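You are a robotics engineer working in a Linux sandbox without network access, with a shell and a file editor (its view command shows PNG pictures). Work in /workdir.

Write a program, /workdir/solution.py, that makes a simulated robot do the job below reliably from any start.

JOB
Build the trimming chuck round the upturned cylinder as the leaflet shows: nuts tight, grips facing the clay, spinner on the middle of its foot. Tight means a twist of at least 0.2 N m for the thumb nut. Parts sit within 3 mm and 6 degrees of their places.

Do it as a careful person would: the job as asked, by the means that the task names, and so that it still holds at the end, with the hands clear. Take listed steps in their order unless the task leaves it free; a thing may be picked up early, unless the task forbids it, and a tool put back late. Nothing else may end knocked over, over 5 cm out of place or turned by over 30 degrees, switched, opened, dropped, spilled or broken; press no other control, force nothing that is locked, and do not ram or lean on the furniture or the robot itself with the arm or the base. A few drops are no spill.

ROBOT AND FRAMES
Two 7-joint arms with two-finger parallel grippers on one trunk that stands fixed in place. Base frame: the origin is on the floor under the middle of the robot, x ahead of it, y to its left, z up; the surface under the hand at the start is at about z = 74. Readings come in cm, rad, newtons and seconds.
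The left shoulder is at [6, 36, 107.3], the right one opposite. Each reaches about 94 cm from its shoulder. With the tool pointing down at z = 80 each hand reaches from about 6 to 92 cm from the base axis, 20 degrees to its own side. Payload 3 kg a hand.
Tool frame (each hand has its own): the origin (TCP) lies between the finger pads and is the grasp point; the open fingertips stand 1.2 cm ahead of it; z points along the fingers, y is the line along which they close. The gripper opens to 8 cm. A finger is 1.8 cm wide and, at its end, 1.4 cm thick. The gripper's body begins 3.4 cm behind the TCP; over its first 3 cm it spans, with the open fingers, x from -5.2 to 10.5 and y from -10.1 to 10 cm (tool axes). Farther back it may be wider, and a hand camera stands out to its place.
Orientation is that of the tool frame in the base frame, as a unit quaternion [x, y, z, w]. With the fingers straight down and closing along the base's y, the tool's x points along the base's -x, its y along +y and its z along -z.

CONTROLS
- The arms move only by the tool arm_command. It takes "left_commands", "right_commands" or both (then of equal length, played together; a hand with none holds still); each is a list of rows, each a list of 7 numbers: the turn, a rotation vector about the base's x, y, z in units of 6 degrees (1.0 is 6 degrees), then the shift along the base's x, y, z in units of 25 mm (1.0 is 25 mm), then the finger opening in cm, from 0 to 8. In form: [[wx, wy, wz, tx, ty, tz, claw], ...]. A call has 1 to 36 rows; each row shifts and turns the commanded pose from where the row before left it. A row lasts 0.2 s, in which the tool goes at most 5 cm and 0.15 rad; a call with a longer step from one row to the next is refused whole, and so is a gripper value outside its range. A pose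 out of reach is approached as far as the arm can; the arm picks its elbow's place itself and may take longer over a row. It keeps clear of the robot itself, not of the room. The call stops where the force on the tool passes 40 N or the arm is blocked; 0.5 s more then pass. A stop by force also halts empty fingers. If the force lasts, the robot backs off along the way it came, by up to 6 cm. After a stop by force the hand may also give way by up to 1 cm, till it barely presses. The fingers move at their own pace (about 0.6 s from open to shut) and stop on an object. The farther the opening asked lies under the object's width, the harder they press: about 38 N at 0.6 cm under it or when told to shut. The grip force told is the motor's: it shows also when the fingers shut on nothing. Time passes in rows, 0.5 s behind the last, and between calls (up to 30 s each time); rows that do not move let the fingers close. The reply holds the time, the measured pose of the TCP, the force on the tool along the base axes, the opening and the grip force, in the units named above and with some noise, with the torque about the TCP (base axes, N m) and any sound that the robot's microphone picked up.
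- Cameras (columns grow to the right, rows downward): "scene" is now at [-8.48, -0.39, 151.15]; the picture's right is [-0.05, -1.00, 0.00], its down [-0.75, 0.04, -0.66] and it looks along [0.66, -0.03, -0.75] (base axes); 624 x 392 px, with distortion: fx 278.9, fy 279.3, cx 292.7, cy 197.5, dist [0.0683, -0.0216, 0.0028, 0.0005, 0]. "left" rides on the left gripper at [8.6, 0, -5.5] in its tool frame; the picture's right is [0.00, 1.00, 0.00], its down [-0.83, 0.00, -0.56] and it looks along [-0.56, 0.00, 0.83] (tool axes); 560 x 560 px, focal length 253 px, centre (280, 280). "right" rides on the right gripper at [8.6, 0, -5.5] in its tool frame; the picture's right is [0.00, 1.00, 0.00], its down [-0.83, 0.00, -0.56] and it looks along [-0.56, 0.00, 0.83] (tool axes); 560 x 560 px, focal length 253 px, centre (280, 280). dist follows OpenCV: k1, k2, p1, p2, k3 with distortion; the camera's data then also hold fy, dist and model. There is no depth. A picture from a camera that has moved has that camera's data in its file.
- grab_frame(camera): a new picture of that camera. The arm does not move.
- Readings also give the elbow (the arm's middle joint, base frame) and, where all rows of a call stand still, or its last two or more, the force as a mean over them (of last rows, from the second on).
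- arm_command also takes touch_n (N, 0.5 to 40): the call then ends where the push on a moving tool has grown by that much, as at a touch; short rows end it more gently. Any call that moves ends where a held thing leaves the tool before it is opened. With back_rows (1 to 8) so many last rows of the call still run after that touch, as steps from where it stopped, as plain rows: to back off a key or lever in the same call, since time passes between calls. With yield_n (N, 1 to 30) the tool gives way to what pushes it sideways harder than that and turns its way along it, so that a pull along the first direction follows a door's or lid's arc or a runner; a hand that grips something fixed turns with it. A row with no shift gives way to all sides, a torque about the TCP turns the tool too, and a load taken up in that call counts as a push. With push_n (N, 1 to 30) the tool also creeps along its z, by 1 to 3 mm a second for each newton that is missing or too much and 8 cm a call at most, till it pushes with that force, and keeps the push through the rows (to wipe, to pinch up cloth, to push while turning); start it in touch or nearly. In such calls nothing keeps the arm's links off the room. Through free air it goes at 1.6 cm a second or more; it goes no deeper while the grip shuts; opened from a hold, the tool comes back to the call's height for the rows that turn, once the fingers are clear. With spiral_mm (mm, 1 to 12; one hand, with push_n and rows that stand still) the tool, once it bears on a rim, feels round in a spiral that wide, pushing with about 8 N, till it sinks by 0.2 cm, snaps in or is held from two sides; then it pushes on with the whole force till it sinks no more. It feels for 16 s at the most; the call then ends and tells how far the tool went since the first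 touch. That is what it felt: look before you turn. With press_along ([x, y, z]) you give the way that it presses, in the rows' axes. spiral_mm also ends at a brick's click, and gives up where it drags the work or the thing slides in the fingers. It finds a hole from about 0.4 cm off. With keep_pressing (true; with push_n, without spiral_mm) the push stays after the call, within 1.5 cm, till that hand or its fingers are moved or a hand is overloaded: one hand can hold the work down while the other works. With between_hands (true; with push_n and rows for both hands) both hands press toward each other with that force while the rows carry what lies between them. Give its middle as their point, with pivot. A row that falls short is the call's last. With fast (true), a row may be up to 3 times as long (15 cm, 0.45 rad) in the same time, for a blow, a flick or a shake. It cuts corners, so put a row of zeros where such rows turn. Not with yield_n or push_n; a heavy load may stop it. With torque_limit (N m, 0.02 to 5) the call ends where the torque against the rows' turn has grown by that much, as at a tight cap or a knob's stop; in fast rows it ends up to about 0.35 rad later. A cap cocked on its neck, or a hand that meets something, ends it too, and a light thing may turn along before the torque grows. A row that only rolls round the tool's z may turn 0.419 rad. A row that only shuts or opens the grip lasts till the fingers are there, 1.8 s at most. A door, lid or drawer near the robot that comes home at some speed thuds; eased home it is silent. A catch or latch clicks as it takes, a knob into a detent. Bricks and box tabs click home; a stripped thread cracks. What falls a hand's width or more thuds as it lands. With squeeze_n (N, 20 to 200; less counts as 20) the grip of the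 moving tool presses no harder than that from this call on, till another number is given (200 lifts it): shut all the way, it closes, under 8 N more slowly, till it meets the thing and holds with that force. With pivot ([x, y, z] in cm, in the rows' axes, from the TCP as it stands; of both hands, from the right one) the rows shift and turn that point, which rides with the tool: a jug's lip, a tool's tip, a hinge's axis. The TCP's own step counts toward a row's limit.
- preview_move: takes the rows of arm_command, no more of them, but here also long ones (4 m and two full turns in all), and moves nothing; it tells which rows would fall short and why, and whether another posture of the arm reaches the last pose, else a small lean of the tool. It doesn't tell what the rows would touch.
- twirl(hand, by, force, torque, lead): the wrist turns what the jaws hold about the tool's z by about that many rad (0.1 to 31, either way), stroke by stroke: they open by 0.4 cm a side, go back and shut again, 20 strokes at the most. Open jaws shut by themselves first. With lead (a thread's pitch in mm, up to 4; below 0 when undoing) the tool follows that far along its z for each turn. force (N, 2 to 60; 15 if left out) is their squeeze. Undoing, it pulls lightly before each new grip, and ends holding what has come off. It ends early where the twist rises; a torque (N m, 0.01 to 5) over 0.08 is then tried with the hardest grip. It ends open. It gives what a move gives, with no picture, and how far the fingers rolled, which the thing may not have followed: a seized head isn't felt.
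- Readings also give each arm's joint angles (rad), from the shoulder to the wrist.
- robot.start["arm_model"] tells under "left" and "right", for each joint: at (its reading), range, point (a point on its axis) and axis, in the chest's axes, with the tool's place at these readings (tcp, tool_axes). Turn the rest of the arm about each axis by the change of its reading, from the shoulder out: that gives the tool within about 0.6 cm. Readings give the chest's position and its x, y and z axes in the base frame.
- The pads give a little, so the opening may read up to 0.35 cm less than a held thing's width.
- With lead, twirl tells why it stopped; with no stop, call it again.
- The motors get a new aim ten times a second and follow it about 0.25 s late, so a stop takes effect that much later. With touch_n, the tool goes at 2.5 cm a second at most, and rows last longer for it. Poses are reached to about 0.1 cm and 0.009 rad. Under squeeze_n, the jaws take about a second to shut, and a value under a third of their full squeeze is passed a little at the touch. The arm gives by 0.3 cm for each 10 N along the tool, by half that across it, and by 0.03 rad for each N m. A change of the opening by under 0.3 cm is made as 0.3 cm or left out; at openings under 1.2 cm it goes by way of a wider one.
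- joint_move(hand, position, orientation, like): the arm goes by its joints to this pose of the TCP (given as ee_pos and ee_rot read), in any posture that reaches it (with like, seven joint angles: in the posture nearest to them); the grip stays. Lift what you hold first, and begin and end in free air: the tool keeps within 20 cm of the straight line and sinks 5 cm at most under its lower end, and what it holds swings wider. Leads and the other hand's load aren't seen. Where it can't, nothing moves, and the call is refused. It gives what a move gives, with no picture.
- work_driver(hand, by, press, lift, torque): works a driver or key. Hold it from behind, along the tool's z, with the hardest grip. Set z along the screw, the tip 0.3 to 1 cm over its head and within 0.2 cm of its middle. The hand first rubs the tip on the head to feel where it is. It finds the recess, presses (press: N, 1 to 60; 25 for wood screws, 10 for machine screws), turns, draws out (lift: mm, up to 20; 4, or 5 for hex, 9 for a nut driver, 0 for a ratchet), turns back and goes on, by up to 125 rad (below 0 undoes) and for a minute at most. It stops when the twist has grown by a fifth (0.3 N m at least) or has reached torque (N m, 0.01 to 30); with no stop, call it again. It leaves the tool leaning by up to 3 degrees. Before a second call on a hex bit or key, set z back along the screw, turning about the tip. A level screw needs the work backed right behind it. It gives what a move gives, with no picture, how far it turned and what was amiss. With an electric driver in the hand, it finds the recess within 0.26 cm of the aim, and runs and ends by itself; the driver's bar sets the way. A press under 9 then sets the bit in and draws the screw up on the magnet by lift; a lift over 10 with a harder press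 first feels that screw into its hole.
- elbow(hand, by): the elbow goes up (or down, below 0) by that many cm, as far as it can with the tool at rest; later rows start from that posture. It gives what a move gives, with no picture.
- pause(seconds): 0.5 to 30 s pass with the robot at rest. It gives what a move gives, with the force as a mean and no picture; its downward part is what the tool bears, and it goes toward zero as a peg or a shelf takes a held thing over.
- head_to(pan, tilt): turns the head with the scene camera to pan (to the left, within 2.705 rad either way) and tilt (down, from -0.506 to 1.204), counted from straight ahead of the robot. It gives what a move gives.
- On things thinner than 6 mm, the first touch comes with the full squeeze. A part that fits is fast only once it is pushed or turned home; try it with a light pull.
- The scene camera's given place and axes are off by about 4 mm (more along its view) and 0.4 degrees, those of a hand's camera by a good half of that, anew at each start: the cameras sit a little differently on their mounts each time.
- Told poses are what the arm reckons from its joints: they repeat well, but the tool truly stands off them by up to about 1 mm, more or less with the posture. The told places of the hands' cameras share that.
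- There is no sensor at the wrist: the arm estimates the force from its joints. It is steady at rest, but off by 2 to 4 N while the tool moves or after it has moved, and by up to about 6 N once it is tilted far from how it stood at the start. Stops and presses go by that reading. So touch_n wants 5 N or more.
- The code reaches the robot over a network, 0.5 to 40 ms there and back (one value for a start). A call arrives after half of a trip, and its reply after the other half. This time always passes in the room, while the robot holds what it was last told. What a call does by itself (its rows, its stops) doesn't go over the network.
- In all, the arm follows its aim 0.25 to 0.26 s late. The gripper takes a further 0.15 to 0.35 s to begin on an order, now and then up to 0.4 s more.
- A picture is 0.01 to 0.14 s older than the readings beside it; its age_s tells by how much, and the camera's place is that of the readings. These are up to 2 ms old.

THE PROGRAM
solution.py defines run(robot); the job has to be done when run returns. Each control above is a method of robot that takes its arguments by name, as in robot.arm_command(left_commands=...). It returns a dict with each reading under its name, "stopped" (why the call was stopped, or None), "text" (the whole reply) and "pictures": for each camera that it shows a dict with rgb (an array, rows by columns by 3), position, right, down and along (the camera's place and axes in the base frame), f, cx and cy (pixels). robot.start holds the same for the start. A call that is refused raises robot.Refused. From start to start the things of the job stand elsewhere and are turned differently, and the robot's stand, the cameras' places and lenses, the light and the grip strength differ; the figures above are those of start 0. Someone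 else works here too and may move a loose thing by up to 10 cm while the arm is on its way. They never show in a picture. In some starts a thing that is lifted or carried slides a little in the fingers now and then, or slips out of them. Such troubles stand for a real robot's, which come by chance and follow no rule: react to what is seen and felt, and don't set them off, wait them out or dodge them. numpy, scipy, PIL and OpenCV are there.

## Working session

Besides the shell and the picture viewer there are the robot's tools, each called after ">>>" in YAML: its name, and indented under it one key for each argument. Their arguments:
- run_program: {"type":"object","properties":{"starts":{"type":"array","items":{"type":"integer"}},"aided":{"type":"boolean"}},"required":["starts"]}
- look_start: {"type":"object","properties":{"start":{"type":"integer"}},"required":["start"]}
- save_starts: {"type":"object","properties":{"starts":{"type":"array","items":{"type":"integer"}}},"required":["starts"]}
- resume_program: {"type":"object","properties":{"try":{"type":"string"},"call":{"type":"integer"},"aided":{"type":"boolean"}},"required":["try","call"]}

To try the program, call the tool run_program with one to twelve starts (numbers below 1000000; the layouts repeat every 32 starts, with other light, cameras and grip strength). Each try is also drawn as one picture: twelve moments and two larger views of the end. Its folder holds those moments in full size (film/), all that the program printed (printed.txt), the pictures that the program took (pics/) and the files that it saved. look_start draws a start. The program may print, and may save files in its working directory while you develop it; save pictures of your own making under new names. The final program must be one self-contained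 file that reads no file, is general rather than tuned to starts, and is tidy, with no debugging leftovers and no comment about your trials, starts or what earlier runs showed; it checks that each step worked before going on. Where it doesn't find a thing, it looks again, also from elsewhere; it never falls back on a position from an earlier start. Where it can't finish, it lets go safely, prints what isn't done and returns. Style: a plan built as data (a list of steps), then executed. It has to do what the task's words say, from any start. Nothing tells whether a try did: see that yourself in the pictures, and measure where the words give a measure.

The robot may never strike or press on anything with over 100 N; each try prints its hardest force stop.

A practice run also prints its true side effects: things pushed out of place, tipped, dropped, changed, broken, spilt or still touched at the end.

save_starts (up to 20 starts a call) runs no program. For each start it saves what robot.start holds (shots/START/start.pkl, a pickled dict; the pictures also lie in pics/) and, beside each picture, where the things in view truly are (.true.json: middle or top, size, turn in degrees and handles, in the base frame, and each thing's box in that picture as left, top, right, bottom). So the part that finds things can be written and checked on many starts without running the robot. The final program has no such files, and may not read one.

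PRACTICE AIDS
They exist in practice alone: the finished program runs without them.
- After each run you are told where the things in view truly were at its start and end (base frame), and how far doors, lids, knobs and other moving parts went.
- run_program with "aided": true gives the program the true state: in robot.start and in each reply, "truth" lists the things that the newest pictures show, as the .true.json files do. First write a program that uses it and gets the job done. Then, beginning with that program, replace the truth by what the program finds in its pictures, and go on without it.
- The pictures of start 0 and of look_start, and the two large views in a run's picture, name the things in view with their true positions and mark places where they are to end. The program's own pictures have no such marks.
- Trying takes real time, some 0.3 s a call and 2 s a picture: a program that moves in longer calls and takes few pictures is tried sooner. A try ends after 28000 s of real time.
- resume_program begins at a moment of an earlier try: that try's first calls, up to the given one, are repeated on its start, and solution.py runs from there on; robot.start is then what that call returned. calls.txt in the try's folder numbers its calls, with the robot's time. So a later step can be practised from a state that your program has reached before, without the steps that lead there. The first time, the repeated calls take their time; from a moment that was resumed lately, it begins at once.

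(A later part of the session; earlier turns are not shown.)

```bash
cd /workdir; wc -l src/*.py
```

```text
  204 src/10_geometry.py
  115 src/20_things.py
  276 src/30_vision.py
  257 src/40_world.py
  123 src/50_arm.py
  239 src/60_planner.py
   22 src/70_plan.py
  386 src/80_job.py
   43 src/90_dev.py
 1665 total
```

>>> run_program:
  starts: [6,15]
  aided: true

```text
start 6: the program ran to its end; ended at 117 s after 57 calls; force stops 0; side effects: tc slider1 is still touched; picture: runs/013_start6/film.png
truly, at the start (base frame, cm): chuck plate middle [64.4, 16.5, 76.6], turned -88.0 degrees; chuck slider middle [67.3, 50.6, 75.8], turned 167.0 degrees; chuck rod middle [76.0, 51.0, 77.9], turned -90.0 degrees; rubber grip middle [47.9, -22.4, 75.0], turned -8.0 degrees; chuck slider middle [66.0, 44.5, 75.8], turned 0.0 degrees; chuck rod middle [76.0, 44.5, 77.9], turned -90.0 degrees; rubber grip middle [73.0, -25.9, 75.0], turned -144.0 degrees; chuck slider middle [48.5, 35.4, 74.9], turned -7.0 degrees; chuck rod middle [76.0, 38.0, 77.9], turned -90.0 degrees; rubber grip middle [80.6, -16.4, 75.6], turned 139.0 degrees; rim cushion middle [41.8, -5.8, 74.5], turned 36.0 degrees; leather-hard cylinder middle [64.8, -3.6, 79.1], turned -163.0 degrees; trimming spinner middle [66.5, -13.5, 75.6], turned -90.0 degrees; thumb nut middle [67.2, 31.6, 74.7], turned -101.0 degrees; thumb nut middle [74.5, 60.0, 74.7], turned 25.0 degrees; thumb nut middle [45.9, 30.7, 74.7], turned 75.0 degrees
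truly, at the end (base frame, cm): chuck plate middle [64.4, 16.5, 76.6], turned -88.0 degrees; chuck slider middle [67.3, 50.6, 75.8], turned 167.0 degrees; chuck rod middle [76.0, 51.0, 77.9], turned -90.0 degrees; rubber grip middle [47.9, -22.4, 75.0], turned -8.0 degrees; chuck slider middle [71.8, 16.8, 89.0], turned 2.0 degrees; chuck rod middle [76.0, 44.5, 77.9], turned -90.0 degrees; rubber grip middle [73.0, -25.9, 75.0], turned -144.0 degrees; chuck slider middle [48.5, 35.4, 74.9], turned -7.0 degrees; chuck rod middle [76.0, 38.0, 77.9], turned -90.0 degrees; rubber grip middle [80.6, -16.4, 75.6], turned 139.0 degrees; rim cushion middle [41.8, -5.8, 74.5], turned 36.0 degrees; leather-hard cylinder middle [64.8, -3.6, 79.1], turned -163.0 degrees; trimming spinner middle [66.5, -13.5, 75.6], turned -90.0 degrees; thumb nut middle [67.2, 31.6, 74.7], turned -101.0 degrees; thumb nut middle [74.5, 60.0, 74.7], turned 25.0 degrees; thumb nut middle [45.9, 30.7, 74.7], turned 75.0 degrees
mount slider: the slider has shifted too far in the fingers
Stopped: there is no place to put the slider down.  Not done: mount slider, mount slider, mount slider, mount nut, tighten nut
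t 118 calls 57 pics 19 real 156 cpu 30 elbow -37.29

start 15: the program ran to its end; ended at 119 s after 57 calls; force stops 0; side effects: tc slider1 is still touched; picture: runs/013_start15/film.png
truly, at the start (base frame, cm): chuck plate middle [73.0, 1.3, 76.6], turned -92.0 degrees; chuck slider middle [93.5, 39.5, 74.9], turned -103.0 degrees; chuck rod middle [81.0, 36.0, 77.9], turned -90.0 degrees; rubber grip middle [53.2, -34.5, 75.0], turned -149.0 degrees; chuck slider middle [71.0, 29.5, 75.8], turned 0.0 degrees; chuck rod middle [81.0, 29.5, 77.9], turned -90.0 degrees; rubber grip middle [89.3, -23.6, 75.0], turned 147.0 degrees; chuck slider middle [72.5, 45.1, 74.9], turned 20.0 degrees; chuck rod middle [81.0, 23.0, 77.9], turned -90.0 degrees; rubber grip middle [77.1, -25.6, 75.9], turned 41.0 degrees; rim cushion middle [45.5, -25.0, 74.5], turned -70.0 degrees; leather-hard cylinder middle [76.6, -41.3, 76.7], turned -175.0 degrees; trimming spinner middle [71.5, -28.5, 75.6], turned -90.0 degrees; thumb nut middle [51.5, 30.9, 74.7], turned -97.0 degrees; thumb nut middle [58.1, 48.4, 74.7], turned 10.0 degrees; thumb nut middle [67.5, 38.4, 75.6], turned 91.0 degrees
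truly, at the end (base frame, cm): chuck plate middle [73.0, 1.3, 76.6], turned -92.0 degrees; chuck slider middle [93.5, 39.5, 74.9], turned -103.0 degrees; rubber grip middle [53.2, -34.5, 75.0], turned -149.0 degrees; chuck slider middle [80.2, 0.9, 89.2], turned -3.0 degrees; rubber grip middle [89.3, -23.6, 75.0], turned 147.0 degrees; chuck rod middle [81.0, 23.0, 77.9], turned -90.0 degrees; rubber grip middle [77.1, -25.6, 75.9], turned 41.0 degrees; rim cushion middle [45.5, -25.0, 74.5], turned -70.0 degrees; leather-hard cylinder middle [76.6, -41.3, 76.7], turned -175.0 degrees; trimming spinner middle [71.5, -28.5, 75.6], turned -90.0 degrees; thumb nut middle [51.5, 30.9, 74.7], turned -97.0 degrees; thumb nut middle [58.1, 48.4, 74.7], turned 10.0 degrees; trimming chuck leaflet middle [96.7, 3.6, 87.3], turned -89.0 degrees; trimming board middle [71.0, -23.5, 74.4], turned -90.0 degrees; slider board middle [71.0, 29.5, 75.3], turned -90.0 degrees
mount slider: the slider has shifted too far in the fingers
Stopped: there is no place to put the slider down.  Not done: mount slider, mount slider, mount slider, mount nut, tighten nut
t 119 calls 57 pics 19 real 154 cpu 30 elbow -37.7
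```

```bash
cd /workdir; ls; cat build.sh; wc -l src/*; cat src/10_geometry.py src/20_things.py
```

```text
__pycache__
base.py
build.sh
c1.py
c2.py
c3.py
dev.py
m1.py
m2.py
m3.py
mont.py
mounts.pkl
pics
q5.npy
runs
shots
solution.py
src
start0
t1.py
t10.py
t11.py
t12.py
t13.py
t14.py
t15.py
t16.py
t2.py
t3.py
t4.py
t5.py
t6.py
t7.py
t8.py
t9.py
tab.py
v
#!/bin/bash
# ./build.sh [limit]  -> development build
cd /workdir; for f in src/[0-9]*.py; do cat $f; echo; done > solution.py
[ -n "$1" ] && echo "PLAN = PLAN[:$1]" >> solution.py
python3 -m py_compile solution.py && wc -l solution.py
  204 src/10_geometry.py
  115 src/20_things.py
  276 src/30_vision.py
  257 src/40_world.py
  123 src/50_arm.py
  239 src/60_planner.py
   22 src/70_plan.py
  386 src/80_job.py
   43 src/90_dev.py
 1665 total
"""Build the trimming chuck round the upturned cylinder, in the order of the leaflet.

The hand cameras find every part by fitting its shape to the edges in their pictures.  Each
step of PLAN then takes a part (by way of the table if it has to be turned over or handed to
the other arm), measures how it sits in the fingers, sets it in by touch and looks whether it
is home.  Lengths are in cm and angles in degrees; poses are 4 x 4 matrices.
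"""
import contextlib
import copy
import functools
import itertools
from collections import namedtuple

import cv2
import numpy as np
from scipy.ndimage import minimum_filter, uniform_filter
from scipy.spatial import ConvexHull
from scipy.spatial.transform import Rotation

# ------------------------------------------------------------------------------- geometry

X, Y, Z = np.eye(3)


def turn(axis, degrees):
    return spin(np.multiply.outer(degrees, axis))


def rotvec(R):
    return Rotation.from_matrix(R).as_rotvec(degrees=True)


def spin(vector):
    return Rotation.from_rotvec(vector, degrees=True).as_matrix()


def pose(R=np.eye(3), p=(0, 0, 0)):
    T = np.zeros(np.broadcast_shapes(np.shape(R)[:-2], np.shape(p)[:-1]) + (4, 4))
    T[..., :3, :3], T[..., :3, 3], T[..., 3, 3] = R, p, 1
    return T


def inverse(T):
    return np.linalg.inv(T)


def shifted(T, by):
    return pose(T[..., :3, :3], T[..., :3, 3] + by)


def apart(A, B):
    """Distance and angle between poses."""
    cosine = ((A[..., :3, :3] * B[..., :3, :3]).sum((-1, -2)) - 1) / 2
    return norm(A[..., :3, 3] - B[..., :3, 3]), np.degrees(np.arccos(np.clip(cosine, -1, 1)))


def close(A, B, distance, degrees):
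    gap, twist = apart(A, B)
    return (gap < distance) & (twist < degrees)


def apply(T, points):
    return np.asarray(points) @ T[:3, :3].T + T[:3, 3]


def norm(v):
    return np.linalg.norm(v, axis=-1)


def unit(v):
    return v / np.maximum(norm(v), 1e-9)[..., None]


def dot(a, b):
    return (a * b).sum(-1)


def angle(a, b):
    return np.degrees(np.arccos(np.clip(dot(unit(a), unit(b)), -1, 1)))


def bearing(v):
    return np.degrees(np.arctan2(v[1], v[0]))


def wrap(degrees, period=360):
    return (degrees + period / 2) % period - period / 2


def align(a, b):
    """The least rotation that takes direction a to direction b."""
    return turn(unit(np.cross(a, b)), angle(a, b))


def lattice(*axes):
    return np.stack(np.meshgrid(*axes, indexing='ij'), -1).reshape(-1, len(axes)).astype(float)


def span(half, step):
    return np.arange(-round(half / step), round(half / step) + 1) * step


def circle(radius, z, sides=36, x=0.0, phase=0.0):
    a = np.radians(phase) + np.arange(sides) * 2 * np.pi / sides
    return np.c_[x + radius * np.cos(a), radius * np.sin(a), np.full(sides, z)]


def square(side, z, x=0.0):
    return circle(side / np.sqrt(2), z, 4, x, 45)


class Solid:
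    """The convex hull of some points.  berth is the least and the wished distance of a hand from it."""

    def __init__(self, *points, berth=(0.08, 0.6)):
        points, self.berth = np.vstack(points), berth
        hull = ConvexHull(points)
        self.corners = points[hull.vertices]
        self.planes = np.unique(hull.equations.round(5), axis=0)
        self.centre = (self.corners.min(0) + self.corners.max(0)) / 2
        self.radius = norm(self.corners - self.centre).max()
        normals = hull.equations[:, :3]
        self.edges = [(*points[np.intersect1d(hull.simplices[i], hull.simplices[j])], normals[i], normals[j])
                      for i, near in enumerate(hull.neighbors) for j in near
                      if j > i and normals[i] @ normals[j] < 0.99999]
        self.facets = list(zip(points[hull.simplices], normals))

    def at(self, T):
        """A copy in pose T, good for distances and sight lines."""
        other = copy.copy(self)
        normals = self.planes[:, :3] @ T[:3, :3].T
        other.planes = np.c_[normals, self.planes[:, 3] - normals @ T[:3, 3]]
        other.corners, other.centre = apply(T, self.corners), apply(T, self.centre)
        return other

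    def distance(self, points):
        return np.transpose(points @ self.planes[:, :3].T + self.planes[:, 3]).copy().max(0)

    def hides(self, eye, points, grown=0.0):
        """Which sight lines from the eye to the points pass through this solid."""
        gap = self.planes[:, :3] @ eye + self.planes[:, 3] - grown
        rate = self.planes[:, :3] @ (points - eye).T + 1e-12
        t = -gap[:, None] / rate
        return np.where(rate < 0, t, 0).max(0, initial=0) < np.where(rate > 0, t, 1).min(0, initial=1)

    def surface(self, step):
        """Points about a step apart all over the solid, with their normals."""
        rows = []
        for (a, b, c), normal in self.facets:
            n = int(1.5 * max(norm(b - a), norm(c - a), norm(c - b)) / step) + 1
            uv = lattice(range(n + 1), range(n + 1)) / n
            points = a + uv[uv.sum(1) < 1.001] @ [b - a, c - a]
            rows.append(np.c_[points, np.tile(normal, (len(points), 1))])
        rows = np.vstack([np.c_[self.corners, unit(self.corners - self.centre)]] + rows)
        return rows[np.unique((rows[:, :3] / step).round(), axis=0, return_index=True)[1]]


def box(xs, ys, zs, **options):
    return Solid(lattice(xs, ys, zs), **options)


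def prism(radius, low, high, sides=36, x=0.0, phase=0.0):
    return Solid(circle(radius, low, sides, x, phase), circle(radius, high, sides, x, phase))


SMOOTH, CREASE, HOLE, PATCH, LINE = range(5)


class Shape:
    """What a thing looks like: convex solids, a colour, and marks on its level faces.

    A mark is (outline, sort, side): a dark HOLE, a PATCH of another colour or a thin dark LINE,
    on a face that looks up (side 1) or down (side -1).
    """

    def __init__(self, solids, colour=None, marks=(), step=0.25, marks_only=False):
        self.solids, self.colour = solids, colour
        self.corners = np.vstack([s.corners for s in solids])
        self.radius = norm(self.corners).max()
        lines = [(a, b, n, m, n + m, SMOOTH if n @ m > 0.9 else CREASE)
                 for s in solids for a, b, n, m in s.edges if not marks_only]
        for outline, sort, side in marks:
            lines += [(a, b, side * Z, side * Z, (a + b) / 2 - outline.mean(0), sort)
                      for a, b in zip(outline, np.roll(outline, 1, 0))]
        rows = []
        for a, b, n, m, out, sort in lines:
            count = max(1, round(norm(b - a) / step))
            rows += [np.r_[a + (b - a) * (k + 0.5) / count, unit(b - a), n, m, unit(out), norm(b - a) / count, sort]
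                     for k in range(count)]
        rows = np.array(rows)
        rows = rows[self.distance(rows[:, :3] + 0.03 * rows[:, 12:15] + 0.01 * rows[:, 6:9]) > 0]
        self.rim, self.vectors = rows[:, :3], rows[:, 3:15].reshape(-1, 4, 3)
        self.length, self.sort = rows[:, 15], rows[:, 16].astype(int)
        skin = np.vstack([s.surface(1.6 * step) for s in solids])
        skin = skin[self.distance(skin[:, :3] + 0.03 * skin[:, 3:]) > 0]
        self.skin, self.normals = skin[:, :3], skin[:, 3:]

    def distance(self, points):
        return np.min([s.distance(points) for s in self.solids], 0)

    def at(self, T):
        return [s.at(T) for s in self.solids]


# ------------------------------------------------------------- the things and the gripper

TABLE = 74.0
BOARD_HEIGHT = 0.9
PLATE_HEIGHT, PLATE_RADIUS = 2.19, 11.5
STUD_RADIUS, STUD_HEIGHT = 9.4, 3.0
WAYS = (0, 120, -120)
TABLE_TOP = box((-100, 300), (-300, 300), (0, TABLE))

# The plate's origin is the middle of its top, and its x runs through a stud and through a
# corner of the forty-sided rings that are engraved on it.
DISC = prism(PLATE_RADIUS, -PLATE_HEIGHT, 0, 48)
WAY = [prism(0.3, 0, STUD_HEIGHT, 20, STUD_RADIUS)] + [box((4.5, 10.7), (y - 0.25, y + 0.25), (0, 0.38))
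                                                      for y in (1.63, -1.63)]
PLATE = Shape([DISC] + [Solid(s.corners @ turn(Z, a).T) for a in WAYS for s in WAY], step=0.5)
RINGS = Shape([DISC], None, [(circle(r, 0, 40), LINE, 1) for r in np.arange(4.49, 11, 1.5)], 0.35, marks_only=True)
BOARD = Shape([box((-13.5, 13.5), (-10.5, 10.5), (-BOARD_HEIGHT, 0))], 'wood', step=1.0)
RACK = box((8.5, 11.5), (-8.6, 8.6), (0, 1.8))
PEGS = [box((-9.9, -9.1), (y - 0.4, y + 0.4), (0, 0.9)) for y in (-6.5, 0, 6.5)]
ROD_SLOTS = [pose(p=(10, y, 3)) for y in (-6.5, 0, 6.5)]
LEAFLET = Shape([Solid(lattice((-9.7, 9.7), (-20, 20), [0]), lattice([0], (-20, 20), [26.6]), berth=(0.7, 2))],
                step=1.5)

SLIDER = Shape([box((-3.4, 3.4), (-1.3, 1.3), (-0.9, 0.9))], 'blue',
               [(circle(0.43, 0.9, 12, 2.0), HOLE, 1), (square(1.45, 0.9, -2.0), HOLE, 1),
                (circle(0.43, -0.9, 12, 2.0), HOLE, -1), (square(1.28, -0.9, -2.0), HOLE, -1)])
NUT = Shape([prism(1.3, -0.38, 0.74, 10), prism(0.85, -0.74, -0.38, 24)], 'yellow',
            [(circle(0.34, 0.74, 12), HOLE, 1), (circle(0.34, -0.74, 12), HOLE, -1)], step=0.2)
CUSHION = Shape([prism(2.86, -0.5, 0.5)], 'black')
ROD = Shape([box((-0.6, 0.6), (-0.6, 0.6), (-3, 3))], step=0.2)
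CYLINDER = Shape([Solid(circle(2.7, -4.25), circle(2.7, 3.7), circle(2.5, 4.25))], 'clay',
                 [(circle(2.25, -4.25, 30), HOLE, -1)], step=0.4)
GRIP = Shape([box((-0.5, 1.9), (-1.2, 1.2), (-1, 1)),
              Solid(lattice((-0.5, -1.4), (-1, 1), (-0.92, 0.92)), lattice([-1.9], (-1, 1), (-0.42, 0.42)))], 'red',
             [(square(1.3, -1, 0.7), HOLE, -1)], step=0.2)
SPINNER = Shape([prism(1.87, -0.67, 0.52), prism(0.91, 0.52, 0.7, 24)], 'yellow')

DOWN = np.diag([-1.0, 1.0, -1.0])
CAMERA_MOUNT = pose(turn(Y, -34.23) @ turn(Z, 90), (8.57, 0, -5.46))
FINGER = [box((-0.9, 0.9), (0, 1.4), (-0.9, 1.2)),
          Solid(lattice((-0.9, 0.9), (0.7, 1.6), [-0.6]), lattice((-1.1, 1.1), (1.2, 2.8), [-3.4]))]
PALM = Solid(lattice((-1.9, 1.9), (-10.1, 10.1), [-3.4]), lattice((-3.2, 3.2), (-10.3, 10.3), [-10]))
BODY = [prism(4.5, -22, -10, 12), PALM, box((-5.2, -3), (-1.7, 1.7), (-8.2, -4.6)),
        Solid(apply(CAMERA_MOUNT, lattice((-1.2, 1.2), (-1.2, 1.2), (-2.6, -0.2)))),
        Solid(lattice([3], (-0.6, 0.6), (-9, -10.2)), lattice([9], (-0.6, 0.6), (-6.4, -7.6)))]


def finger_solids(width):
    return [s.at(pose(R) @ pose(p=width / 2 * Y)) for s in FINGER for R in (np.eye(3), turn(Z, 180))]


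# A way to take a part: the line along which the fingers close, the part's width there, the
# points to close on, how far below them the fingertips may go, and whether the hold is good
# enough to mount the part with it.
Jaw = namedtuple('Jaw', 'axis width centres depths exact')


class Kind:
    """A kind of part.

    turns are its symmetries, rests the ways it can lie, and a match over clear counts as seeing
    it.  It is squeezed with squeeze newtons, slides travel cm into its place under at most push newtons, and is let go gap cm
    above its seat.  Set down within settle degrees of a rest, it comes to lie in that rest.
    """

    def __init__(self, name, count, shape, jaws, sides=1, flips=False, rests=(), clear=0.35,
                 squeeze=40, travel=0.0, push=6, gap=0.0, settle=20):
        self.name, self.count, self.shape, self.jaws, self.clear = name, count, shape, jaws, clear
        self.squeeze, self.travel, self.push, self.gap, self.settle = squeeze, travel, push, gap, settle
        self.turns = np.array([pose(turn(Z, 360 * k / sides) @ turn(X, over))
                               for over in (0, 180)[:1 + flips] for k in range(sides)])
        self.rests = [np.eye(3)] + [turn(axis, degrees) for axis, degrees in rests]
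        self.ups = np.array([self.turns[:, :3, :3] @ rest[2] for rest in self.rests])
        self.orientations = [[] for _ in self.rests]
        for (rest, kept), yaw in itertools.product(zip(self.rests, self.orientations), range(0, 360, 12)):
            T = pose(turn(Z, yaw) @ rest)
            if all(apart(self.twin(T, pose(R)), pose(R))[1] > 7 for R in kept):
                kept.append(T[:3, :3])

    def height(self, R):
        """How high the middle is when the part lies on a level surface, turned by R."""
        return -(self.shape.corners @ R[2]).min()

    def twin(self, T, like):
        """Of the poses that look the same as T, the one that is nearest to another."""
        twins = T @ self.turns
        return twins[apart(twins, like)[1].argmin()]

    def lying(self, T):
        """The number of the rest that a pose is nearest to, and the way that is up in that rest."""
        ups = self.ups @ T[:3, :3].T
        rest, twin = np.unravel_index(ups[..., 2].argmax(), ups.shape[:2])
        return rest, ups[rest, twin]


SIDE, OTHER_SIDE, OVER, BACK = (X, 90), (X, -90), (X, 180), (Y, 90)
KINDS = {kind.name: kind for kind in [
    Kind('slider', 3, SLIDER, rests=[SIDE, OTHER_SIDE, OVER], travel=3.0, jaws=[
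        Jaw(Y, 2.6, [(0, 0, 0), (-1.2, 0, 0), (1.2, 0, 0), (-2.4, 0, 0), (2.4, 0, 0)], (0.3, 0), True),
        Jaw(X, 6.8, [(0, 0, 0)], (0.5, 0.1), False), Jaw(Z, 1.8, [(0, 0, 0), (-2, 0, 0), (2, 0, 0)], (0.2,), False)]),
    Kind('nut', 3, NUT, clear=0.4, sides=10, rests=[SIDE, OVER], travel=0.65, settle=25, jaws=[
        Jaw(Y, 2.5, [(0, 0, 0.18)], (0.6, 0.35, 0.1), True), Jaw(Z, 1.5, [(0, 0, 0)], (0.6, 0.1), False)]),
    Kind('cushion', 1, CUSHION, clear=0.15, sides=24, flips=True, rests=[SIDE], squeeze=20, travel=0.35, gap=0.3, jaws=[
        Jaw(Y, 5.76, [(0, 0, 0), (0.5, 0, 0), (-0.5, 0, 0)], (0.22, 0.05), True)]),
    Kind('rod', 3, ROD, clear=0.1, sides=4, flips=True, rests=[SIDE], travel=1.8, settle=4, jaws=[
        Jaw(Y, 1.2, [(0, 0, 2.0)], (1.2, 0.3), True)]),
    Kind('cylinder', 1, CYLINDER, clear=0.2, sides=24, rests=[SIDE, OVER], squeeze=20, settle=4, jaws=[
        Jaw(Y, 5.4, [(0, 0, 2.6), (0, 0, 1.0)], (1.2,), True), Jaw(Y, 5.4, [(0, 0, -2.6)], (1.2,), False)]),
    Kind('grip', 3, GRIP, rests=[SIDE, OTHER_SIDE, BACK, OVER], travel=1.4, push=24, jaws=[
        Jaw(Y, 2.4, [(0.7, 0, 0), (1.1, 0, 0)], (0.55, 0.3, 0.05), True),
        Jaw(X, 3.8, [(0, 0, 0)], (0.6, 0.2), False), Jaw(Z, 2.0, [(0.7, 0, 0)], (0.6, 0.1), False)]),
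    Kind('spinner', 1, SPINNER, sides=24, rests=[SIDE, OVER], settle=12, jaws=[
        Jaw(Y, 3.74, [(0, 0, -0.07)], (0.33, 0.1), True)]),
]}
```

```bash
cd /workdir; cat src/30_vision.py src/40_world.py
```

```text
# --------------------------------------------------------------------------------- vision

def ramp(value, low, high):
    return np.clip((value - low) / (high - low), 0, 1)


# Colour classes from a = log(red / green), b = log(blue / green) and log brightness, all
# counted from the grey of the table.
COLOURS = {
    'blue': lambda a, b, light: ramp(b - a, 0.25, 0.55),
    'red': lambda a, b, light: ramp(a + 0.2 * np.minimum(b + 0.3, 0), 0.35, 0.6),
    'yellow': lambda a, b, light: ramp(-b - 1.5 * a, 0.1, 0.25) * ramp(-b, 0.05, 0.2),
    'wood': lambda a, b, light: ramp(-b, 0.14, 0.22) * ramp(-b, 0.6, 0.45) * ramp(a, 0.5, 0.35),
    'clay': lambda a, b, light: ramp(a - b, 0.07, 0.13) * ramp(a - b, 0.46, 0.36),
    'black': lambda a, b, light: ramp(light, -0.25, -0.5) * ramp(b - 0.25 * np.minimum(light + 0.7, 0), -0.02, 0.04)
    * ramp(np.abs(b - a), 0.35, 0.22),
    'purple': lambda a, b, light: ramp(np.minimum(a, b), 0.15, 0.3),
    None: lambda a, b, light: 0 * a,
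}


class Camera:
    """What is learnt about a hand camera: its colour cast and how it truly sits on its mount."""

    def __init__(self):
        self.mount = np.eye(4)
        self.casts = []


class View:
    """One picture of a hand camera, with the pose of the tool that took it."""

    def __init__(self, picture, camera, width):
        axes = np.c_[picture['right'], picture['down'], picture['along']]
        self.told = pose(Rotation.from_matrix(axes).as_matrix(), picture['position'])
        self.tool = self.told @ inverse(CAMERA_MOUNT)
        self.camera = camera
        self.f, self.middle = picture['f'], np.array([picture['cx'], picture['cy']]) - 0.5
        self.rgb = cv2.GaussianBlur(picture['rgb'].astype(np.float32), (0, 0), 0.6)
        self.hand = [s.at(self.tool) for s in finger_solids(width) + [PALM]]
        self.maps = {}
        camera.casts.append(np.median(self.chroma()[:330:4, ::4, :2], (0, 1)))

    @property
    def frame(self):
        return self.told @ self.camera.mount

    @property
    def eye(self):
        return self.frame[:3, 3]

    def chroma(self):
        log = np.log(cv2.GaussianBlur(self.rgb, (0, 0), 0.5) + 4)
        light = log[..., 1] - np.median(log[:330:4, ::4, 1])
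        return np.dstack([log[..., 0] - log[..., 1], log[..., 2] - log[..., 1], light])

    def colour(self, name):
        if name not in self.maps:
            a, b, light = np.moveaxis(self.chroma(), 2, 0)
            cast = np.median(self.camera.casts[:6], 0)
            self.maps[name] = COLOURS[name](a - cast[0], b - cast[1], light).astype(np.float32)
        return self.maps[name]

    def edges(self, spread):
        """Edge strength in eight directions, spread over so many pixels."""
        if spread not in self.maps:
            log = np.log(cv2.GaussianBlur(self.rgb, (0, 0), 0.7) + 20)
            gx, gy = (cv2.Sobel(log, cv2.CV_32F, *order, scale=1 / 8) for order in ((1, 0), (0, 1)))
            xx, xy, yy = (gx * gx).mean(2), (gx * gy).mean(2), (gy * gy).mean(2)
            size, way = np.sqrt(xx + yy), np.arctan2(2 * xy, xx - yy)
            strength = size ** 2 / (size ** 2 + 0.025 ** 2)
            disc = cv2.getStructuringElement(cv2.MORPH_ELLIPSE, (2 * spread + 1,) * 2)
            self.maps[spread] = np.array([
                cv2.dilate((255 * strength * ramp(np.cos(way - k * np.pi / 4), 0.5, 0.9)).astype(np.uint8), disc)
                for k in range(8)])
        return self.maps[spread]

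    def project(self, points):
        local = apply(inverse(self.frame), points)
        depth = np.maximum(local[..., 2], 0.01)
        return local[..., :2] / depth[..., None] * self.f + self.middle, depth

    def inside(self, pixels):
        return ((pixels > 4) & (pixels < 2 * self.middle - 4)).all(-1)

    def sees(self, points, screens=()):
        """Which points lie in the picture with neither the hand nor a screen before them."""
        seen, eye = self.inside(self.project(points)[0]), self.eye
        rays = unit(points - eye)
        solids = self.hand + list(screens)
        offsets = np.array([solid.centre for solid in solids]) - eye
        radii = np.array([solid.radius for solid in solids])
        square_tangents = (offsets ** 2).sum(1) - radii ** 2
        grazed = offsets @ rays.T > np.where(square_tangents > 0, np.sqrt(np.abs(square_tangents)), -1e9)[:, None]
        for k in np.flatnonzero(grazed.any(1)):
            some = seen & grazed[k]
            seen[some] = ~solids[k].hides(eye, points[some] - 0.12 * rays[some], 0.03)
        return seen

    def sample(self, image, pixels):
        pixels = np.clip(pixels, -9, 2000).astype(np.float32)
        return cv2.remap(image, pixels, None, cv2.INTER_LINEAR, borderMode=cv2.BORDER_REPLICATE)


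Trace = namedtuple('Trace', 'points pixels normal pull sort outline weight')


def trace(shape, T, view, screens=()):
    """The edge points that a shape in pose T shows in a view.

    normal points across the edge in the picture; pull is the shift along it per cm of motion.
    """
    eye, points = view.eye, apply(T, shape.rim)
    along, one, two, out = np.moveaxis(shape.vectors @ T[:3, :3].T, 1, 0)
    ray = unit(eye - points)
    facing = np.sort([(one * ray).sum(1), (two * ray).sum(1)], 0)
    outline = (facing[0] <= 0) & (facing[1] > 0) & (shape.sort <= CREASE)
    keep = outline | (shape.sort == CREASE) & (facing[0] > 0.1) | (shape.sort > CREASE) & (facing[0] > 0.25)
    plane = np.cross(ray, along)
    visible_length = shape.length * norm(plane)
    plane = unit(plane) * np.sign((plane * out).sum(1))[:, None]
    keep[keep] = view.sees(points[keep], screens) if keep.any() else False
    if len(shape.solids) > 1:
        for solid in shape.at(T):
            keep[keep] = ~solid.hides(eye, points[keep] + 0.03 * (ray + plane)[keep], -0.01)
            some = keep & outline
            outline[some] = ~solid.hides(eye, points[some] + 0.1 * plane[some] - 30 * ray[some], -0.01)
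    pixels, depth = view.project(points[keep])
    across = (plane[keep] @ view.frame[:3, :3])[:, :2]
    pull = plane[keep] * (view.f / depth / np.maximum(norm(across), 0.1))[:, None]
    weight = np.minimum(visible_length[keep] * view.f / depth / 5, 1)
    return Trace(points[keep], pixels, unit(across), pull, shape.sort[keep], outline[keep], weight)


def measure(shape, view, edge, reach):
    """Offset in pixels of the likeliest edge within reach of each traced point, and how clear it is."""
    steps = span(reach + 2, 0.5)
    across = edge.pixels[:, None] + steps[:, None] * edge.normal[:, None]
    along = edge.normal[:, None, ::-1] * [1, -1]
    strip = sum(view.sample(view.rgb, across + k * along) for k in (-1.2, 0, 1.2)) / 3
    strip /= strip.mean((1, 2), keepdims=True) + 20
    slope = strip[:, 5:-3] - strip[:, 3:-5]
    size = np.sqrt((slope ** 2).mean(2))
    grey = strip.mean(2)
    line = edge.sort == LINE
    size[line] = np.maximum((grey[:, :-8] + grey[:, 8:]) / 2 - grey[:, 4:-4], 0)[line]
    trust = np.ones_like(size)
    hole = edge.sort == HOLE
    trust[hole] = np.where(slope.mean(2) > 0, 1, 0.25)[hole]
    if shape.colour:
        tint = view.sample(view.colour(shape.colour), across)
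        inner, outer = tint[:, :-8], tint[:, 8:]
        trust[edge.outline] = (0.3 + 0.4 * inner + 0.3 * np.maximum(inner - outer, 0))[edge.outline]
    steps = steps[4:-4]
    peak = np.zeros(size.shape, bool)
    peak[:, 1:-1] = (size[:, 1:-1] >= size[:, :-2]) & (size[:, 1:-1] > size[:, 2:])
    merit = peak * trust * size / (size + 0.06) * np.exp(-(steps / reach) ** 2)
    rows, best = np.arange(len(size)), merit.argmax(1).clip(1, len(steps) - 2)
    before, top, after = (size[rows, best + k] for k in (-1, 0, 1))
    offset = steps[best] + 0.25 * np.clip((before - after) / (before - 2 * top + after - 1e-9), -1, 1)
    return offset, peak[rows, best] * trust[rows, best] * top ** 2 / (top ** 2 + 0.02 ** 2)


def sightings(shape, T, views, screens, slack):
    """Per view: the traced edges, their measured offsets and their weights in a fit."""
    for view in views:
        edge = trace(shape, T, view, screens)
        if len(edge.points) > 5:
            reach = np.clip(slack * np.median(norm(edge.pull)), 2, 14)
            offset, clear = measure(shape, view, edge, reach)
            yield view, edge, offset, edge.weight * clear, reach


FREE = (1, 1, 1, 15, 15, 15)
LEVEL = (1, 1, 0.02, 0.2, 0.2, 15)


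def fit(shape, T, views, screens=(), sigma=FREE, axes=np.eye(3), slack=0.5):
    """Refine a pose.  sigma says how far it may be off along and about the given axes."""
    start, change = T, np.zeros(7)
    prior = np.diag(1 / np.r_[sigma, 0.25] ** 2)
    for share in (1, 1, 0.7, 0.5, 0.3, 0.15, 0, 0):
        rows = []
        for _, edge, offset, weight, reach in sightings(shape, T, views, screens, share * slack):
            lever = np.cross(edge.points - T[:3, 3], edge.pull) * np.radians(1)
            rows.append(np.c_[edge.pull @ axes, lever @ axes, edge.outline, offset - change[6] * edge.outline,
                              weight, np.full(len(offset), reach)])
        if not rows:
            break
        J, offset, weight, reach = np.split(np.vstack(rows), [7, 8, 9], 1)
        step = np.zeros(7)
        for tolerance in (0.6, 0.4, 0.25):
            robust = weight / (1 + ((offset - J @ step[:, None]) / (tolerance * reach)) ** 2) ** 2 / (0.4 * reach) ** 2
            step = np.linalg.solve(J.T @ (robust * J) + prior, (J.T @ (robust * offset))[:, 0] - prior @ change)
        change += step
        T = pose(spin(axes @ change[3:6]) @ start[:3, :3], start[:3, 3] + axes @ change[:3])
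    return T


def match(shape, T, views, screens=()):
    """How well the pictures bear out a pose: about 1 if they do, 0 or less if not; None if unseen."""
    gain = outline = tint = tinted = 0.0
    for view, edge, offset, weight, _ in sightings(shape, T, views, screens, 0):
        doubt = np.where(edge.outline | (edge.sort > CREASE), 0.35, 0.15)
        gain += (weight * np.exp(-(offset / 1.1) ** 2) - doubt * edge.weight).sum()
        outline += edge.weight[edge.outline | (edge.sort == LINE)].sum()
        skin = apply(T, shape.skin)
        skin = skin[((shape.normals @ T[:3, :3].T) * unit(view.eye - skin)).sum(1) > 0.2]
        skin = skin[view.sees(skin, screens)]
        if len(skin):
            tint += view.sample(view.colour(shape.colour), view.project(skin)[0][:, None]).mean() * weight.sum()
            tinted += weight.sum()
    if outline < 4:
        return None
    lacking = max(0, 0.7 - tint / (tinted + 1e-6)) if shape.colour else 0
    return gain / outline - lacking


def sweep(shape, R, centres, views, screens=(), slack=0.2):
    """A quick, rough match for one orientation at many places near each other."""
    middle = centres.mean(0)
    total, count = np.zeros(len(centres)), 1e-6
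    for view in views:
        edge = trace(shape, pose(R, middle), view, screens)
        if len(edge.points) < 6:
            continue
        some = np.random.default_rng(0).permutation(len(edge.points))[:90]
        edge = Trace(*(field[some] for field in edge))
        spread = int(np.clip(round(slack * np.median(norm(edge.pull))), 1, 4))
        pixels = view.project(centres[:, None] - middle + edge.points)[0]
        column, row = np.moveaxis(pixels.round().astype(int).clip(0, len(view.rgb) - 1), 2, 0)
        way = np.round(np.arctan2(edge.normal[:, 1], edge.normal[:, 0]) / (np.pi / 8)).astype(int) % 8
        value = view.edges(spread)[way, row, column] / 255
        if shape.colour:
            inner, outer = (view.sample(view.colour(shape.colour), pixels + side * (spread + 1) * edge.normal)
                            for side in (-1, 1))
            value += edge.outline * (inner - 0.7 * outer)
        total += (value - 0.3) @ edge.weight
        count += edge.weight[edge.outline].sum()
    return total / count


def colour_map(colour, points, views, screens=()):
    """How much each point is of a colour, over all views that show it; nearer views count more."""
    total, count = np.zeros(len(points)), np.full(len(points), 1e-9)
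    for view in views:
        pixels, depth = view.project(points)
        column, row = pixels.round().astype(int).clip(0, len(view.rgb) - 1).T
        weight = view.sees(points, screens) / norm(points - view.eye) ** 4
        total += weight * view.colour(colour)[row, column]
        count += weight
    return total / count


def calibrate(camera, plate, views):
    """Find how a camera sits on its mount, from views of the plate's rings.  Returns the plate's pose."""
    change = np.zeros(10)
    prior = np.diag(1 / np.array([0.3, 0.3, 0.3, 0.3, 0.3, 0.3, 1, 1, 0.06, 1]) ** 2)
    camera.mount, start = np.eye(4), plate
    for slack in (0.5, 0.5, 0.4, 0.3, 0.2, 0.1, 0, 0):
        rows = []
        for view, edge, offset, weight, reach in sightings(RINGS, plate, views, PLATE.at(plate)[1:], slack):
            R = view.frame[:3, :3]
            lever = np.cross(edge.points - view.eye, edge.pull) * np.radians(1)
            yaw = np.cross(edge.points - plate[:3, 3], edge.pull) @ Z * np.radians(1)
            rows.append(np.c_[-edge.pull @ R, -lever @ R, edge.pull, yaw, offset, weight, np.full(len(offset), reach)])
        J, offset, weight, reach = np.split(np.vstack(rows), [10, 11, 12], 1)
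        step = np.zeros(10)
        for tolerance in (0.8, 0.4, 0.25):
            robust = weight / (1 + ((offset - J @ step[:, None]) / (tolerance * reach)) ** 2) ** 2 / (0.6 * reach) ** 2
            step = np.linalg.solve(J.T @ (robust * J) + prior, (J.T @ (robust * offset))[:, 0] - prior @ change)
        change += step
        camera.mount, plate = pose(spin(change[3:6]), change[:3]), shifted(start, change[6:9]) @ pose(turn(Z, change[9]))
    return plate


# ---------------------------------------------------------------------- what is on the table

class Trouble(Exception):
    """Something did not go as planned."""


class Moved(Trouble):
    """The plate has to be found again."""


class Hopeless(Exception):
    """The job cannot be finished."""


class Part:
    """A part: loose at pose T, or mounted, with its seat given in the plate's frame."""

    def __init__(self, kind, T):
        self.kind, self.T, self.seat = kind, T, None

    def solids(self):
        return self.kind.shape.at(self.T)

    @property
    def middle(self):
        return self.T[:3, 3]


def peaks(values, points, spacing, least):
    """The points of highest value, some way apart, best first."""
    values = values.copy()
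    while values.max() > least:
        best = points[values.argmax()]
        yield best
        values[norm(points - best) < spacing] = least


def table_points(step, height):
    """A grid over the table, and the shape of a picture of it."""
    xs, ys = np.arange(31, 102, step), np.arange(-84, 84, step)
    return lattice(xs, ys, [height]), (len(xs), len(ys))


def views_of(point, views, screens=(), count=3):
    """The nearest views that show a point."""
    around = point + circle(1.0, 0.5, 6)
    showing = [view for view in views if view.sees(around, screens).mean() > 0.6]
    return sorted(showing, key=lambda view: norm(view.eye - point))[:count]


def best_fit(shape, starts, views, screens, sigma, slack, keep):
    """Sweep each (orientation, centres) start, refine the best few and return (match, pose)."""
    swept = []
    for R, centres in starts:
        scores = sweep(shape, R, centres, views, screens, slack / 2)
        swept.append((scores.max(), pose(R, centres[scores.argmax()])))
    fitted = [fit(shape, T, views, screens, sigma, slack=slack) for _, T in sorted(swept, key=first, reverse=True)[:keep]]
    return max(((match(shape, T, views, screens) or -1, T) for T in fitted), key=first)


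def first(pair):
    return pair[0]


class World:
    """The plate, the parts and whatever the hands must keep clear of."""

    def __init__(self):
        self.plate, self.plate_solids, self.parts = None, [], []
        self.boards, self.furniture, self.walls, self.cloth = [], [], [], []
        self.slots = []

    def set_plate(self, T):
        self.plate, self.plate_solids = T, PLATE.at(T)
        for part in self.parts:
            if part.seat is not None:
                part.T = T @ part.seat

    def screens(self, *without):
        """What may stand in a camera's way."""
        return self.plate_solids + self.clutter(*without)

    def clutter(self, *without):
        return self.furniture + [solid for part in self.parts if part not in without for solid in part.solids()]

    def loose(self, kind=None):
        return [part for part in self.parts if part.seat is None and kind in (None, part.kind)]

    def obstacles(self, *without):
        return self.screens(*without) + self.boards + self.walls + self.cloth + [TABLE_TOP]

    def ground(self, points):
        """The height of the surface under each point."""
        heights = np.full(len(points), TABLE)
        for solid in self.boards + self.plate_solids[:1]:
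            over = solid.distance(points * [1, 1, 0] + solid.centre[2] * Z) < 0
            heights[over] = solid.corners[:, 2].max()
        return heights

    def find_fixtures(self, views):
        """Find the two boards, the plate between them, the leaflet, the walls and the cloth."""
        points, shape = table_points(1.0, TABLE + BOARD_HEIGHT)
        wood = cv2.blur(colour_map('wood', points, views).reshape(shape), (21, 27)).ravel()
        boards = []
        for middle in itertools.islice(peaks(wood, points, 30, 0.35), 2):
            starts = [(turn(Z, yaw), middle + lattice(span(4, 0.5), span(4, 0.5), [0])) for yaw in range(-44, 45, 4)]
            boards.append(best_fit(BOARD, starts, views_of(middle, views, count=4), (), LEVEL, 1.0, 3)[1])
        if len(boards) < 2:
            raise Trouble('the boards were not found')
        left = max(boards, key=lambda T: T[1, 3])
        self.boards = [solid for T in boards for solid in BOARD.at(T)]
        self.furniture = [solid.at(left) for solid in [RACK] + PEGS]
        self.slots = [left @ slot for slot in ROD_SLOTS]
        middle = (boards[0][:3, 3] + boards[1][:3, 3]) / 2
        self.find_plate(middle, views)

        middle = self.plate[:3, 3] * [1, 1, 0] + [25, 0, TABLE]
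        starts = [(turn(Z, yaw), middle + lattice(span(10, 0.5), span(10, 0.5), [0])) for yaw in range(-12, 13, 3)]
        leaflet = best_fit(LEAFLET, starts, views_of(middle - 10 * X, views, count=6), (), LEVEL, 1.0, 3)[1]
        self.furniture += LEAFLET.at(leaflet)
        self.walls = [box((leaflet[0, 3] + 9, 300), (-300, 300), (0, 300), berth=(1, 3))]

        points, shape = table_points(1.0, TABLE)
        purple = (colour_map('purple', points, views).reshape(shape) > 0.5).sum(0) > 8
        if purple.any():
            self.walls.append(box((-100, 300), (-300, points[:shape[1], 1][purple].max()), (0, 300), berth=(1, 4)))
        self.find_cloth(views)

    def find_plate(self, near, views):
        """Look for the plate around a point: by its rim, then by its studs and rails."""
        middle = near * [1, 1, 0] + (TABLE + PLATE_HEIGHT) * Z
        views = views_of(middle, views, self.furniture, 4)
        for reach, step, yaws in ((12, 0.5, [0]), (1, 0.25, range(-60, 60, 3))):
            starts = [(turn(Z, yaw), middle + lattice(span(reach, step), span(reach, step), [0])) for yaw in yaws]
            good, T = best_fit(PLATE, starts, views, self.furniture, LEVEL, 2 * step, 4)
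            middle = T[:3, 3]
        if good < 0.1:
            raise Trouble('the plate was not found')
        if self.plate is not None:
            T = min((T @ pose(turn(Z, way)) for way in WAYS), key=lambda twin: apart(twin, self.plate)[1])
        self.set_plate(T)

    def refit_plate(self, views, screens):
        """Measure the plate anew in close views, by its rings."""
        level = pose(turn(Z, bearing(self.plate[:, 0])), [*self.plate[:2, 3], TABLE + PLATE_HEIGHT])
        found = []
        for start in (level, fit(PLATE, level, views, screens, LEVEL, slack=0.8)):
            before = screens + PLATE.at(start)[1:]
            T = fit(RINGS, start, views, before, (0.3, 0.3, 0.1, 0.2, 0.2, 2), slack=0.2)
            found.append(((match(RINGS, T, views, before) or -1) + (match(PLATE, T, views, screens) or 0), T))
        good, T = max(found, key=first)
        note('plate', round(good, 2), *np.round(apart(T, self.plate), 2))
        if good < 0.2:
            raise Moved('the plate is not where it was')
        self.set_plate(T)

    def find_cloth(self, views):
        """Wrap the space that all views show as a large yellow heap."""
        points, shape = table_points(1.0, TABLE + 1)
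        yellow = colour_map('yellow', points, views, self.furniture).reshape(shape)
        for middle in peaks(cv2.blur(yellow, (11, 11)).ravel(), points, 25, 0.45):
            space = middle + lattice(span(18, 1), span(18, 1), range(6))
            heap = colour_map('yellow', space, views).reshape(37, 37, 6)
            heap = minimum_filter(uniform_filter(heap, (3, 3, 1)), (2, 2, 1)) > 0.6
            if heap.sum() > 30:
                inside = space[heap.ravel()]
                self.cloth.append(Solid(inside - Z, inside * [1, 1, 0] + (TABLE - 1) * Z, berth=(-1.2, 1)))

    def locate(self, kind, near, views, screens, reach=1.5):
        """The likeliest pose of a part of some kind near a point, as (match, pose)."""
        views = views_of(near, views, screens)
        if not views:
            return -1, pose(p=near)
        screens = [solid for solid in screens if any(
            solid.hides(view.eye, near[None], kind.shape.radius + reach)[0] for view in views)]
        grid = near * [1, 1, 0] + lattice(span(reach, 0.25), span(reach, 0.25), [0])
        around = circle(kind.shape.radius, 0, 24)
        heights = self.ground(near + around)
        stances = [(np.eye(3), grid + self.ground(grid)[:, None] * Z)]
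        if np.ptp(heights) > 0:
            edge = unit(np.cross((heights - heights.mean()) @ around, Z))
            stances += [(turn(edge, tilt), grid + heights.min() * Z) for tilt in (12, 24)]
        found = []
        for rest, orientations in enumerate(kind.orientations):
            starts = [(tilt @ R, feet + kind.height(tilt @ R) * Z)
                      for tilt, feet in stances[:1 if rest else None] for R in orientations]
            found.append(self.rested(kind, best_fit(kind.shape, starts, views, screens, FREE, 0.5, 3)[1], views, screens))
        return max(found, key=lambda pair: pair[0] - 0.04 * kind.lying(pair[1])[0])

    def rested(self, kind, T, views, screens):
        """Refine a pose: level on its surface, unless the pictures clearly show it otherwise."""
        T = fit(kind.shape, T, views, screens)
        under = self.ground(apply(T, kind.shape.corners))
        R = align(kind.lying(T)[1], Z) @ T[:3, :3]
        level = fit(kind.shape, pose(R, [*T[:2, 3], under.max() + kind.height(R)]), views, screens, LEVEL)
        good, tilted = (match(kind.shape, guess, views, screens) or -1 for guess in (level, T))
        tilted -= 0.05 if np.ptp(under) > 0 else 0.2
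        good, T = (good, level) if good > tilted else (tilted, T)
        sunk = max([(solid.distance(apply(T, kind.shape.skin)) < -0.1).mean() for solid in screens] + [0])
        return good - (sunk > 0.45), T

    def follow(self, part, views):
        """Measure a loose part anew in close views.  Returns whether it is still there."""
        kind, screens = part.kind, self.screens(part)
        slot = next((slot for slot in self.slots if kind.shape is ROD and close(slot, part.T, 0.6, 180)), None)
        if slot is not None:
            T = fit(ROD, slot, views, screens, (0.03, 0.03, 0.02, 0.2, 0.2, 1), slack=0.2)
            good = match(ROD, T, views, screens) or -1
        else:
            good, T = max(self.rested(kind, part.T, views, screens), self.locate(kind, part.middle, views, screens), key=first)
        note('follow', kind.name, round(good, 2), *np.round(apart(kind.twin(T, part.T), part.T), 2), T=T)
        if good > kind.clear:
            part.T = kind.twin(T, part.T)
        return good > kind.clear

    def spots(self, kind, views, screens):
        """Where a part of some kind may be: by its colour, or by its outline if it has none."""
        points, shape = table_points(0.5 if kind.shape.colour else 5, 0)
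        points[:, 2] = self.ground(points) + kind.height(np.eye(3))
        if kind.shape.colour:
            tint = colour_map(kind.shape.colour, points, views, screens).reshape(shape)
            size = 2 * int(1.2 * kind.shape.radius) + 1
            values = (cv2.blur(tint, (size, size)) - cv2.blur(tint, (3 * size + 2,) * 2)).ravel()
        else:
            values = np.zeros(len(points))
            for k, middle in enumerate(points):
                near = views_of(middle, views, screens, 2)
                tile = middle * [1, 1, 0] + lattice(span(2.5, 0.25), span(2.5, 0.25), [0])
                tile[:, 2] = self.ground(tile)
                for R in itertools.chain(*kind.orientations) if near else ():
                    scores = sweep(kind.shape, R, tile + kind.height(R) * Z, near, screens)
                    if scores.max() > values[k]:
                        values[k], points[k] = scores.max(), tile[scores.argmax()] + kind.height(R) * Z
        for solid in self.walls + self.cloth:
            values[solid.distance(points) < 0.8] = 0
        return peaks(values, points, 2.2, 0.12)

    def search(self, kind, views):
        """Look in the views for the parts of a kind that are missing.  Returns how many still are."""
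        missing = kind.count - sum(part.kind is kind for part in self.parts)
        screens, found = self.screens(), []
        spots = (spot for spot in self.spots(kind, views, screens) if not self.taken(spot, 0.4))
        for spot in itertools.islice(spots, 3 * missing + 3 if missing else 0):
            if any(good > kind.clear and kind.shape.distance(apply(inverse(T), spot)) < 0.5 for good, T in found):
                continue
            found.append(self.locate(kind, spot, views, screens))
            if sum(good > kind.clear + 0.15 for good, _ in found) == missing:
                break
        for good, T in sorted(found, key=first, reverse=True):
            if missing and good > kind.clear and not self.taken(T[:3, 3], 0.4):
                self.parts.append(Part(kind, T))
                missing -= 1
        return missing

    def taken(self, point, margin):
        return any(part.kind.shape.distance(apply(inverse(part.T), point)) < margin for part in self.parts)
```

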